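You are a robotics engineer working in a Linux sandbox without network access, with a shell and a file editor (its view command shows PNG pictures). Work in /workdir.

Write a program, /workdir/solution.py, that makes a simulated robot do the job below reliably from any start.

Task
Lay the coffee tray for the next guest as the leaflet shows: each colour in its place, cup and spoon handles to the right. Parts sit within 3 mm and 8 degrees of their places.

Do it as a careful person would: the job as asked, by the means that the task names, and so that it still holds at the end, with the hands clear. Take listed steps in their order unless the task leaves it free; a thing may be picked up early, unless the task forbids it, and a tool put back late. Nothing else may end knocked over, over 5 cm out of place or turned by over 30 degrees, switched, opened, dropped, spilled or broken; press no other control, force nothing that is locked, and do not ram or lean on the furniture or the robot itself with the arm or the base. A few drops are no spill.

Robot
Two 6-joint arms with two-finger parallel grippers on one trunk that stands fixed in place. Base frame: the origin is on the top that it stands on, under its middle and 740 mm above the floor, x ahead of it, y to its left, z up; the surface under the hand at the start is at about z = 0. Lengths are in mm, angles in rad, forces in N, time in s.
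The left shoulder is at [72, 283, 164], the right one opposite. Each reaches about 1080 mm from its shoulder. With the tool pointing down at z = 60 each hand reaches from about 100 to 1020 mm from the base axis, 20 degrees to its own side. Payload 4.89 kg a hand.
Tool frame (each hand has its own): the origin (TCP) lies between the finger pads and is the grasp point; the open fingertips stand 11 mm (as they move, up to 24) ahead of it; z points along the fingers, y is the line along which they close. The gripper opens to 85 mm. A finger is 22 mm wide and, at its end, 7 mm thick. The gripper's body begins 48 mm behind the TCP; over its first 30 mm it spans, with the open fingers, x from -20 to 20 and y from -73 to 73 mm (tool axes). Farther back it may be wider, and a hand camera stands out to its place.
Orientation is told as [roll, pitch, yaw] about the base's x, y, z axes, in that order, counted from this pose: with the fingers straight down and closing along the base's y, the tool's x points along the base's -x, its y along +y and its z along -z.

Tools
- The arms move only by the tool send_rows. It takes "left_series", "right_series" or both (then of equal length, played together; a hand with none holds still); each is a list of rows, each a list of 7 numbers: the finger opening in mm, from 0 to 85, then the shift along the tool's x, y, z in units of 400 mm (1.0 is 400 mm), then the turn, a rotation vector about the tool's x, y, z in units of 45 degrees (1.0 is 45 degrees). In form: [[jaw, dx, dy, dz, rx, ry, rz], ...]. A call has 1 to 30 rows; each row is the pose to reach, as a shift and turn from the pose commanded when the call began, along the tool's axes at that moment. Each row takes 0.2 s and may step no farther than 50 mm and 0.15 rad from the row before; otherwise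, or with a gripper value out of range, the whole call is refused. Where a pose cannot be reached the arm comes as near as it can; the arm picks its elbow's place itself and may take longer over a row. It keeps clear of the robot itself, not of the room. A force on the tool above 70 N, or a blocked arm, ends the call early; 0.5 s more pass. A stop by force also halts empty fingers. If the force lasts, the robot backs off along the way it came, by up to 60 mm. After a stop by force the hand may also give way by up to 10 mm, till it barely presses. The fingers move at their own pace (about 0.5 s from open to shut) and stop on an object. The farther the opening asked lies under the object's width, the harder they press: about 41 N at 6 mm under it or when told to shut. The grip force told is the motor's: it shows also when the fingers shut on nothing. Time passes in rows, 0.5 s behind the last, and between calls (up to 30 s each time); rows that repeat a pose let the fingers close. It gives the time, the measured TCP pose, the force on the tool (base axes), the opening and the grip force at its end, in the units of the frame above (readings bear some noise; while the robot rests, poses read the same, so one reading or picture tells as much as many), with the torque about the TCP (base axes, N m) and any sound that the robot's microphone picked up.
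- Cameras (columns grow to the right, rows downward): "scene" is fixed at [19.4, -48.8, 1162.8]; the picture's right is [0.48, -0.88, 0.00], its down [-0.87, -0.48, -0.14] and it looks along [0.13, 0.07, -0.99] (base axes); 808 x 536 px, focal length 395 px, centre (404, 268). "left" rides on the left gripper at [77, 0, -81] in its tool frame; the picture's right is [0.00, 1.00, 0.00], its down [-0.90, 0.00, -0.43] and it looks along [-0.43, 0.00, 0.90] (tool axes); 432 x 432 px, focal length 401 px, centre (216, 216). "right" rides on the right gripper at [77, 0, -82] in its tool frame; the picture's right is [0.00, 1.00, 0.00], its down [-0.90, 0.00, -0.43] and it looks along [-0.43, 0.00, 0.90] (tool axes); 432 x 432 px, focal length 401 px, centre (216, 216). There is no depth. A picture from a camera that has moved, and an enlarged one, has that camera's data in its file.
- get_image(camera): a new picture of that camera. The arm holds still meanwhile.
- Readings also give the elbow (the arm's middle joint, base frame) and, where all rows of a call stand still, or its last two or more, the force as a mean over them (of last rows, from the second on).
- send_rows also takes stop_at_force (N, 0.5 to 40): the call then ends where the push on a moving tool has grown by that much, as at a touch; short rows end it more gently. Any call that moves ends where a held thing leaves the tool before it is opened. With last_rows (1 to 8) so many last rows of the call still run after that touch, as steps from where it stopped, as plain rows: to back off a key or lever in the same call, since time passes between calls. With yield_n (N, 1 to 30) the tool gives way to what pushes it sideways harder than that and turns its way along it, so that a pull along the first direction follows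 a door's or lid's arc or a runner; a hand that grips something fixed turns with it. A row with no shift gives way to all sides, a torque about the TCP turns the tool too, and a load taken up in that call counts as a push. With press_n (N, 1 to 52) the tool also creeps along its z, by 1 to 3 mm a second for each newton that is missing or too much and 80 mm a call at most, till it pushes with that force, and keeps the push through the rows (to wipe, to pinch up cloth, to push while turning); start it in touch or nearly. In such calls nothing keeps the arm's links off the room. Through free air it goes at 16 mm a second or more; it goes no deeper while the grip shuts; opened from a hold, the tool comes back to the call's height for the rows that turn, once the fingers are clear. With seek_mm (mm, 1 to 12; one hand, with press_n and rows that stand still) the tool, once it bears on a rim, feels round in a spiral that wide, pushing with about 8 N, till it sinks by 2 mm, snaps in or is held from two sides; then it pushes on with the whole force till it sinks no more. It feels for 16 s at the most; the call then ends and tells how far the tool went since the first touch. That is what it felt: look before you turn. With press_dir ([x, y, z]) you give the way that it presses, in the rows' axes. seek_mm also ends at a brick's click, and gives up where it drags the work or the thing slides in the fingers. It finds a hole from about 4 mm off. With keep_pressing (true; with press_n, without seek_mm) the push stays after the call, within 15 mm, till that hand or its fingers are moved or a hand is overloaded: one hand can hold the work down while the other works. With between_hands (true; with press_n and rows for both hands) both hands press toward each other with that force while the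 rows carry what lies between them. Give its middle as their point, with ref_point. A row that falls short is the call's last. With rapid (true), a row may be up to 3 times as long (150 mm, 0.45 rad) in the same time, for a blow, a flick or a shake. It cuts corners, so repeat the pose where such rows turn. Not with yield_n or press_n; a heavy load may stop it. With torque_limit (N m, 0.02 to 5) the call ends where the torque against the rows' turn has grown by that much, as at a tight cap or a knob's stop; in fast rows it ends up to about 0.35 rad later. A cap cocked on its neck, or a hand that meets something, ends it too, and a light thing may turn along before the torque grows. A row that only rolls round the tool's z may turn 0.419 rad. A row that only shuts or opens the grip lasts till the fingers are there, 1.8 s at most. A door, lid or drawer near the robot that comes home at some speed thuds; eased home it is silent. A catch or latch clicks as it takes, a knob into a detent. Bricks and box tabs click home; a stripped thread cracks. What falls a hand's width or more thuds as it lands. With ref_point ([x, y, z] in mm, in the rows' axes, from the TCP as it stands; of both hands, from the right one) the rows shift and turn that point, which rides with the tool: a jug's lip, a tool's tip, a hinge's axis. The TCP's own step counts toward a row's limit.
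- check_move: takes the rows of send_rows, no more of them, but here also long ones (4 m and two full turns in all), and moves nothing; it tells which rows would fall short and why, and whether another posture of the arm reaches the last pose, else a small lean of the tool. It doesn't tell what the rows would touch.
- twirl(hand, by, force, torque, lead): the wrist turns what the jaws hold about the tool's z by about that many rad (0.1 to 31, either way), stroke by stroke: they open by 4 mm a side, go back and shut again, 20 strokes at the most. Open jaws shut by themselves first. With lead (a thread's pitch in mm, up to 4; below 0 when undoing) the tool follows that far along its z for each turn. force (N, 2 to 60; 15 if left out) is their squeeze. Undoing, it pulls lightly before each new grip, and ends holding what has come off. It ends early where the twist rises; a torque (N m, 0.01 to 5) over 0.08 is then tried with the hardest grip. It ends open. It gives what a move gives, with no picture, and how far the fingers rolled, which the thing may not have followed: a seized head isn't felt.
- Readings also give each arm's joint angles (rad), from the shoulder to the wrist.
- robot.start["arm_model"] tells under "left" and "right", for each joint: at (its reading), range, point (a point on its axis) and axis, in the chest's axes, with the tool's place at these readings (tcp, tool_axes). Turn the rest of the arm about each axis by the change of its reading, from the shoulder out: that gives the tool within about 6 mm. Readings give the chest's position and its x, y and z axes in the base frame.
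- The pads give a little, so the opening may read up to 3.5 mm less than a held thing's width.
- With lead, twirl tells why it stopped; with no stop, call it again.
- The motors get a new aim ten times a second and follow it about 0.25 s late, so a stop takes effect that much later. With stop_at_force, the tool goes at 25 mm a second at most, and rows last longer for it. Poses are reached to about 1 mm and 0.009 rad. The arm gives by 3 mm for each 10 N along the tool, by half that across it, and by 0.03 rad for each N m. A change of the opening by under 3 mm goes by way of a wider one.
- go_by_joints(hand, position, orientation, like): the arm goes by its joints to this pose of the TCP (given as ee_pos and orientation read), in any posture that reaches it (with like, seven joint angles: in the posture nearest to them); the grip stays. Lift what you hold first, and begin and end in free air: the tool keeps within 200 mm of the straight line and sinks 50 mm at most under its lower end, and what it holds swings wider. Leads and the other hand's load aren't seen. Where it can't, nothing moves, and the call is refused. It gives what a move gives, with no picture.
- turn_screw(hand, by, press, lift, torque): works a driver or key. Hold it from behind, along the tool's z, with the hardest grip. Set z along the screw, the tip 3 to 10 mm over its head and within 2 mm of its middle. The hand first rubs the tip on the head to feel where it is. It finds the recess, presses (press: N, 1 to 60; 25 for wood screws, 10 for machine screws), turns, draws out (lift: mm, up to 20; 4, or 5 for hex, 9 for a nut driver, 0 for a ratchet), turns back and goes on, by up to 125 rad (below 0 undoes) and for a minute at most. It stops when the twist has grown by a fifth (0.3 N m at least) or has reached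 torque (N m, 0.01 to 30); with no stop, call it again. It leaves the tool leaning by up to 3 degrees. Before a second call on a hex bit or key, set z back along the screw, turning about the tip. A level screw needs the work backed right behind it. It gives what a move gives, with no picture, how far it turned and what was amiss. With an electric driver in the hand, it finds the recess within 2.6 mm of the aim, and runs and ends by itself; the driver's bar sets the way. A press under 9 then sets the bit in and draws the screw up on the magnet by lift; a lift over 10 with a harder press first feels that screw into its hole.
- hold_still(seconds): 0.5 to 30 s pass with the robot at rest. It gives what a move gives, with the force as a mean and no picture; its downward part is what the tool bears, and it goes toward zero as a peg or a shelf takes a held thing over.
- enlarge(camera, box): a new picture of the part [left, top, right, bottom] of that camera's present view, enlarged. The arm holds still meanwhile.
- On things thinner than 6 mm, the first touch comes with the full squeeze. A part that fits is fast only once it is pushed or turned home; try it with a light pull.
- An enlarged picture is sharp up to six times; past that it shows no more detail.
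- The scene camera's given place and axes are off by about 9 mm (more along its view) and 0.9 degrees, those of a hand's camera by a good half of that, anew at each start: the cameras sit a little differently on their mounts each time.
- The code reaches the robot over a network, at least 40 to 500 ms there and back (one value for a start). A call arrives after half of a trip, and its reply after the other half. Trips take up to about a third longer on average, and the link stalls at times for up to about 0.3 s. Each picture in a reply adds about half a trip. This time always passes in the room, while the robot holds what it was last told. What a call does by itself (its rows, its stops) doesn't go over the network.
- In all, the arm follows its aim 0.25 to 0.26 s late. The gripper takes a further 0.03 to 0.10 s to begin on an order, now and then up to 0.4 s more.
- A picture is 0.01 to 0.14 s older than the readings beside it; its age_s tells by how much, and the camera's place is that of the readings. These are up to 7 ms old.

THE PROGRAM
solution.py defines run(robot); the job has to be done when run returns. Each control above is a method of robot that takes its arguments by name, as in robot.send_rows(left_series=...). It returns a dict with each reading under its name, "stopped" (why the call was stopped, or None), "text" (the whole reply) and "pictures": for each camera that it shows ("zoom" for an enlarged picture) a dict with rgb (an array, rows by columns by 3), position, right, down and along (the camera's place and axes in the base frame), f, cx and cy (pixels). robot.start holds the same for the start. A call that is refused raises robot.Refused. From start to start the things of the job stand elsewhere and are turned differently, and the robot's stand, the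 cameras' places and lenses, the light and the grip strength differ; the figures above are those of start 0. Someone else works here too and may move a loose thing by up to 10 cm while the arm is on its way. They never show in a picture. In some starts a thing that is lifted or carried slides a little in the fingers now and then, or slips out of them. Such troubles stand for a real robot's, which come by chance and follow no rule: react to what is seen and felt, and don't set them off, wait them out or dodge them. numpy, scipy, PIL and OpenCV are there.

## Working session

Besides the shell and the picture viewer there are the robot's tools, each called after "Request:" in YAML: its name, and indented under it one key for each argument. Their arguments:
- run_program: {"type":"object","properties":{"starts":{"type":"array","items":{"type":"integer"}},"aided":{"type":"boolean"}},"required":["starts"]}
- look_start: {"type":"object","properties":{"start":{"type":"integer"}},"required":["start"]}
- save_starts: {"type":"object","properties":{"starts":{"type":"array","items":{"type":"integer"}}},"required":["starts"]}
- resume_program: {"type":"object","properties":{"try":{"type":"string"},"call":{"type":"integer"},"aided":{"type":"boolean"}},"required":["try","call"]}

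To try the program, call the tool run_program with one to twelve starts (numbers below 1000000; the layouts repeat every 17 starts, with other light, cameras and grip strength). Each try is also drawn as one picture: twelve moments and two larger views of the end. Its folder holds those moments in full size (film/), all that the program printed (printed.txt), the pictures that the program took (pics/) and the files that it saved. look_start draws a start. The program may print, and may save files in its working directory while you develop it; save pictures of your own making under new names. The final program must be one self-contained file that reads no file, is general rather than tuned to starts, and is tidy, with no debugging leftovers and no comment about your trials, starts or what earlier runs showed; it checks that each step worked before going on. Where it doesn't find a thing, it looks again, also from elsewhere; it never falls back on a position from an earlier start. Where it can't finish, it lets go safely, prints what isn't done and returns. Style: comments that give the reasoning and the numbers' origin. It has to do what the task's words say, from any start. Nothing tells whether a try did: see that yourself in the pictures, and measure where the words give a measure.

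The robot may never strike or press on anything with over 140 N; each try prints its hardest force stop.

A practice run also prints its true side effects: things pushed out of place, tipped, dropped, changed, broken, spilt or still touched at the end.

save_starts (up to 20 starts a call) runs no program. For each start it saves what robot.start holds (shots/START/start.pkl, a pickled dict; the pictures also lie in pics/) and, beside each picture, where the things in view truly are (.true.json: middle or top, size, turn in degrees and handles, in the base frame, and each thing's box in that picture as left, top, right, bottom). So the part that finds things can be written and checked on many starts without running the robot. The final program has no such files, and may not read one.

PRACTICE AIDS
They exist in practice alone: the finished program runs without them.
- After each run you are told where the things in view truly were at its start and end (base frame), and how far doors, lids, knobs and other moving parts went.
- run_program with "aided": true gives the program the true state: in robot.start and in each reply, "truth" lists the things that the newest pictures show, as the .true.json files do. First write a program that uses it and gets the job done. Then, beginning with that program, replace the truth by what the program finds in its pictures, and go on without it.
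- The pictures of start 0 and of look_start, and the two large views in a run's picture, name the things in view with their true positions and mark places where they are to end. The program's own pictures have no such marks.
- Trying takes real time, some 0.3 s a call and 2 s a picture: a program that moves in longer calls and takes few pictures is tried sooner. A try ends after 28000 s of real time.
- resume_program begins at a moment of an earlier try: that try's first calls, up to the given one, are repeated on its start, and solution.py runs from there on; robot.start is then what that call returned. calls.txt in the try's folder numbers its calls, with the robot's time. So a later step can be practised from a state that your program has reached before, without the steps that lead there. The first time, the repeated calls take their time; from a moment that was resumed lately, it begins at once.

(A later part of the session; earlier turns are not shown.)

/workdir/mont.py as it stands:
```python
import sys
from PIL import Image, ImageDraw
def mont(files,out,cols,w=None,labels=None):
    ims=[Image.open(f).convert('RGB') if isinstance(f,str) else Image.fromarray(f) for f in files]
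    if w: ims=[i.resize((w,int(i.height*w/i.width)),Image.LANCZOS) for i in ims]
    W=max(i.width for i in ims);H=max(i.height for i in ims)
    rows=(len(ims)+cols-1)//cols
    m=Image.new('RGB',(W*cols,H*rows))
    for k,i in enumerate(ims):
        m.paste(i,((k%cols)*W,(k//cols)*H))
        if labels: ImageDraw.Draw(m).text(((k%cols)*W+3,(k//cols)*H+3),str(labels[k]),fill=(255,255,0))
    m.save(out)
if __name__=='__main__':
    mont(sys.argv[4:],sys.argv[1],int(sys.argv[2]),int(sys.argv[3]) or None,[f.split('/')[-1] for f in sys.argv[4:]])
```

View /workdir/start0/pics/000_scene.png

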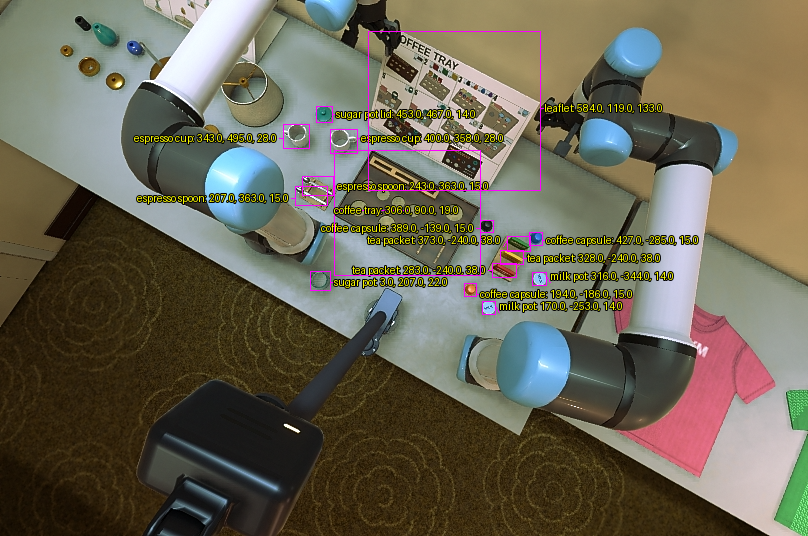

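```bash
cd /workdir && ls runs | tail -20; cat dv.py; cat sm.py; cat t5.py | head -40; sed -n 1,70p runs/014_start3/dev.txt | cut -c1-170
```

```text
002_start1
003_start6
004_start6
005_start6
006_start1
006_start10
006_start15
006_start9
007_start0
008_start0
009_start1
010_start1
011_start1
012_start1
013_start0
014_start2
014_start3
014_start4
014_start5
015_start2
import pickle,time,glob,sys,os
import numpy as np
from core import *
import core
from mont import mont
np.set_printoptions(precision=2, suppress=True, linewidth=170)
class R: pass
class Run:
    def __init__(s,d):
        s.d=d;s.L=pickle.load(open(d+'/log.pkl','rb'));r=R();r.start=s.L['start'] if 'left' in s.L['start'].get('pictures',{}) and 'arm_model' in s.L['start'] else pickle.load(open('shots/%d/start.pkl'%(int(d.split('start')[-1])%17),'rb'));s.robot=r
        s.arms={n:Arm(r,n) for n in('left','right')};s.views=s.L['views'];s.calls=s.L['calls']
        s.mount={};s.tray={}
        for v in s.views:
            s.mount[v['arm']]=v['mount']
            if v['tray'] is not None: s.tray[v['arm']]=v['tray']
        for n,m in s.mount.items(): s.arms[n].mount=m
    def put(s,name,tool,width=85):
        a=s.arms[name];a.pose=a.aim=tool;a.width=width;a.tray=s.tray.get(name);return a
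    def V(s,i):
        v=s.views[i];w=View(v['picture'],s.put(v['arm'],v['tool'],v['width']));w.index=i;return w
    def idx(s,caller,arm=None): return [i for i,v in enumerate(s.views) if caller in v['caller'] and arm in(None,v['arm'])]
def draw(view,items,scale=1):
    im=cv2.resize(view.rgb.astype(np.uint8),None,fx=scale,fy=scale,interpolation=cv2.INTER_CUBIC)
    for shape,pose,label in items:
        pts,_=outline(shape,pose,view)
        px=(view.project(apply(pose,pts))+.5)*scale
        for q in px: cv2.circle(im,(int(q[0]),int(q[1])),0 if scale<2 else 1,(255,255,0),-1)
        if label and len(px): cv2.putText(im,label,(int(px[:,0].min()),int(px[:,1].min())-3),0,.4,(255,255,0))
    return im
import sys,re
# notable events of a run: whole blocks of the places that had trouble, up to N lines
N=int(sys.argv[1])
for d in sys.argv[2:]:
    L=[l.rstrip() for l in open(d+'/dev.txt') if 'checkpoint' not in l and ' SAYS [\'the ' not in l and 'it sank and bears' not in l]
    blocks=[[]]
    for l in L:
        if ' == ' in l: blocks.append([])
        blocks[-1].append(l)
    print('#####',d,'setup ends',blocks[0][-1].split()[0] if blocks[0] else '', '| seeks',sum(' seek ' in l for l in L))
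    for b in blocks:
        t='\n'.join(b)
        slid=any(re.search(r'held \d+ \S+ \[([^\]]*)\]',l) and max(abs(float(x)) for x in re.search(r'held \d+ \S+ \[([^\]]*)\]',l).group(1).split())>.01 for l in b)
        if re.search('MISHAP|NOT FOUND|Traceback|STOPPED|SAYS|refind|SOUND',t) or slid:
            b=[re.sub(r' +',' ',l).replace('array','').replace('TRUE-est','T')[:140] for l in b]
            print('\n'.join(b[:N]));
            if len(b)>N: print('   ...',len(b)-N,'more, till',b[-1][:60])
from dv import *
KINDS={'tea packet':PACKET,'coffee capsule':CAPSULE,'milk pot':MILK,'sugar pot':POT,'sugar pot lid':LID,'espresso cup':CUP,'espresso spoon':SPOON}
def truths(tr):
    out=[]
    th=tr['things'] if isinstance(tr,dict) else tr
    for t in th:
        k=KINDS.get(t['name'])
        if not k: continue
        c=np.array(t['centre'],float);y=np.radians(t['yaw'])
        if k is CUP: c[:2]-=11.5*np.array([np.cos(y),np.sin(y)])
        c[2]=t['foot_top_z'][0]
        out.append((k,frame(c,y)))
    return out
PAN={PACKET:[(.33,-1.65,-.76),(-.8,-.9,-1.23),(1.47,-.22,-1.31)],CAPSULE:[(.65,.88,-1.08),(-.62,.52,-1.05),(.85,-1.1,-1.12),(.18,-.1,-1.9)]}
if __name__=='__main__':
  for s in (1,10,15):
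    r=Run('runs/006_start%d'%s)
    for i in r.idx('survey'):
        V=r.V(i);T=truths(r.views[i]['truth'])
        cam=V.pose;mid=cam[:3,3]-cam[:3,2]*cam[2,3]/cam[2,2]
        tray=r.tray[r.views[i]['arm']]
        cells=grid(np.arange(-330,330,15),np.arange(-500,500,15));cells=apply(tray,cells[(abs(cells[:,:2])>TRAY_HALF).any(1)&(cells[:,0]<130)])
        white=V.colour(cells)
        t0=time.time();out=[]
        for k,_ in STEPS:
            poses=[frame((0,0,{PACKET:5,SPOON:13}[k]),-np.pi/2+a) for a in(-.1,-.05,0,.05,.1)] if k.stand else [frame()]
            want=[k.tint] if k.tint else [np.array(c)*(1,1,1)+(0,0,.65) for c in PAN[k]]
            for sc,p in search(V,Shape(CUP.shape.hulls,CUP.shape.faces[:1],CUP.shape.holes,True) if k is CUP else k.shape,poses,mid,(280,280),0.4):
                loc=apply(inv(tray),p[:3,3])
                if (abs(loc[:2])<TRAY_HALF).all() or not(AREA_X[0]<loc[0]<AREA_X[1] and AREA_Y[0]<loc[1]<AREA_Y[1]): continue
                d=[(norm(p[:2,3]-q[:2,3]),kk,q) for kk,q in T];d=min(d,key=lambda x:x[0]) if d else (99,None)
                ok=d[0]<7 and d[1] is k
                t=tint(V.colour(apply(p,k.patch)),white);lk=max(likeness(t,w) for w in want)
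                if not ok and not lk>.2: continue
                h=''
                if k is CUP: p,h=turn_handle(V,p);h='h%.2f'%h
                sc2,p=refine(V,k.shape,p,on_table(p,not k.round),(3,2))
                t=tint(V.colour(apply(p,k.patch)),white);lk=max(likeness(t,w) for w in want)
                if ok: out.append('OK %s %.2f lk%.2f %s d%.1f %s'%(k.name,sc2,lk,t,norm(p[:2,3]-d[2][:2,3]),h+('' if k.round else ' a%.0f'%np.degrees(wrap(angles(p)[0]-angles(d[2])[0])))))
                elif sc2>.5 and lk>.2: out.append('   x %s %.2f lk%.2f (%s) %s %s'%(k.name,sc2,lk,d[1].name if d[0]<25 else '',V.project(p[:3,3]).round(),h))
  10.9 tray 0.49 [351.47  44.89   0.  ]
  40.4 right 6 0.89 [356.91  39.39   0.  ] 0.0003 [ -2.89  -3.74 -13.62] [-10.03  -5.03   3.85]
  44.2 leaflet 0.98 0.98 [626.83  41.78   0.  ]
  44.2 tea packet [ 0.35 -1.58 -0.15]
  44.2 tea packet [-0.79 -0.85 -0.65]
  44.2 tea packet [ 1.6  -0.1  -0.78]
  44.2 capsule [ 0.74  1.02 -0.48]
  44.2 capsule [-0.64  0.6  -0.47]
  44.2 capsule [ 0.88 -1.04 -0.56]
  44.2 capsule [ 0.24  0.01 -1.36]
  78.9 left 6 0.9 [356.49  39.67   0.  ] 0.0007 [0.51 1.96 7.64] [-1.28  4.17  3.01]
  83.4    seen 15 sugar pot 0.79 [574.37 304.45]
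  83.4    seen 15 lid 0.73 [478.14 370.05]
  83.4    seen 15 lid 0.69 [606.18 298.87]
  83.4    zoom 16 cup 0.64 0.64 [467.77 460.5 ]
  83.4    seen 15 cup 0.64 [467.77 460.5 ]
  83.4    zoom 17 cup 0.61 0.64 [366.75 342.57]
  83.4    seen 15 cup 0.64 [366.75 342.57]
  83.4    zoom 18 spoon 0.55 0.59 [257.62 311.78]
  83.4    seen 15 spoon 0.59 [257.62 311.78]
  83.4    zoom 19 spoon 0.54 0.52 [293.51 311.8 ]
  83.4    seen 15 spoon 0.52 [293.51 311.8 ]
  92.6    seen 20 capsule 0.79 [128.89  11.47]
 119.5    seen 23 capsule 0.93 [ 522.22 -302.59]
 119.5    seen 23 milk pot 0.91 [ 236.66 -340.61]
 119.5    seen 23 milk pot 0.86 [ 491.73 -406.63]
 119.5    seen 23 capsule 0.84 [ 533.75 -223.55]
 119.5    seen 23 tea packet 0.77 [ 333.99 -290.58]
 119.5    zoom 24 tea packet 0.64 0.61 [ 378.9  -290.47]
 119.5    seen 23 tea packet 0.61 [ 378.9  -290.47]
 119.5    zoom 25 tea packet 0.55 0.54 [ 424.11 -290.32]
 119.5    seen 23 tea packet 0.54 [ 424.11 -290.32]
 119.5    zoom 26 capsule 0.54 0.68 [ 237.4 -225.9]
 119.5    seen 23 capsule 0.68 [ 237.4 -225.9]
 119.5 == tea packet 1
 119.5    checkpoint 51
 119.5 plan right 1.2 (array([90., -0.,  0.]), array([90., -0.,  0.]))
 130.1   close 27 0.93 [ 378.42 -291.21    5.  ] [-0.48 -0.74] -90.0 TRUE-est [-0.4  1.2  0.1] yaw -0.0 tilt 0
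 135.6   grip 9.0 [-0.21  0.62 -0.4 ]
 135.6   gripped 28 0.96 [ 0.04 -0.78  0.43] TRUE-est [0.4 1.1 0.1] yaw 0.1 tilt 0
 142.7      in hand 0.89 [-0.2  0.1 -0. ] 0.0 | 0.91 [-0.3  0.1  0. ] 0.0 | 0.92 [ 0.   0.1 -0. ] 0.6 |
 142.7   held 29 0.89 [ 0. -0.  0.] [-0. -0. -0.] 9.0 TRUE-est [-0.4  1.2  0.1] yaw 0.2 tilt 1
 142.7   tray 0.97 [-0.15 -0.08] 0.05
 146.4   over [ 0.33 -0.02 20.5 ] [ 0.13 -0.01 20.5 ]
 150.4   down True [-0.17 -0.72  0.1 ]
 155.9   tray 0.99 [ 0.01 -0.38] 0.04
 155.9   laid 30 0.89 [ 0.12 -0.35] 0.1 TRUE-est [-1.   0.9  0.1] yaw -0.1 tilt 0
 155.9 == tea packet 2
 155.9    checkpoint 68
 155.9 plan right 1.3 (array([90., -0.,  0.]), array([90., -0.,  0.]))
 161.6   close 31 0.93 [ 423.77 -290.84    5.  ] [-0.34 -0.52] -90.0 TRUE-est [-0.8  0.8  0.1] yaw -0.0 tilt 0
 167.1   grip 8.6 [ 0.06 -0.13 -0.2 ]
 167.1   gripped 32 0.91 [ 0.22 -0.84  0.19] TRUE-est [0.2 0.8 0.1] yaw 0.1 tilt 1
 173.4      in hand 0.84 [-0.1 -0.3 -0. ] 0.0 | 0.85 [-0.1 -0.3  0.1] 0.0 | 0.81 [ 0.1 -0.3  0.1] 0.5 |
 173.4   held 33 0.84 [-0.  0.  0.] [ 0.  0. -0.] 8.6 TRUE-est [0.5 0.  0.1] yaw 0.1 tilt 0
 173.4   tray 0.96 [-0.05  0.06] -0.03
 177.1   over [ 0.21  0.25 20.4 ] [ 0.08  0.1  20.46]
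 180.7   down True [-0.29  0.35  4.  ]
 186.3   tray 1.0 [-0.03 -0.  ] 0.02
 186.3   laid 34 0.84 [0.08 0.03] 0.1 TRUE-est [-1.   0.6  0.1] yaw -0.1 tilt 0
 186.3 == tea packet 3
 186.3    checkpoint 85
 186.3 plan right 1.3 (array([90., -0.,  0.]), array([90., -0.,  0.]))
 191.9   close 35 0.94 [ 333.71 -291.35    5.  ] [-0.29 -0.77] -89.8 TRUE-est [-0.7  1.4  0.1] yaw -0.2 tilt 0
 197.6   grip 9.4 [-0.65  0.81  1.  ]
 197.6   gripped 36 0.9 [-0.45 -0.62  0.3 ] TRUE-est [0.1 1.5 0.1] yaw -0.4 tilt 0
 203.7      in hand 0.82 [-0.3 -0.1  0. ] -0.0 | 0.85 [-1.4 -0.1  1. ] -0.0 | 0.85 [-0.1 -0.   1.3] 3.3 |
 203.7   held 37 0.82 [ 0. -0.  0.] [ 0.  0. -0.] 8.8 TRUE-est [-0.3  1.2 -0.1] yaw -0.1 tilt 0
 203.7   tray 0.92 [-0.2  -0.21] -0.02
 207.3   over [ 0.19 -0.16 19.8 ] [ 0.07 -0.06 20.22]
```

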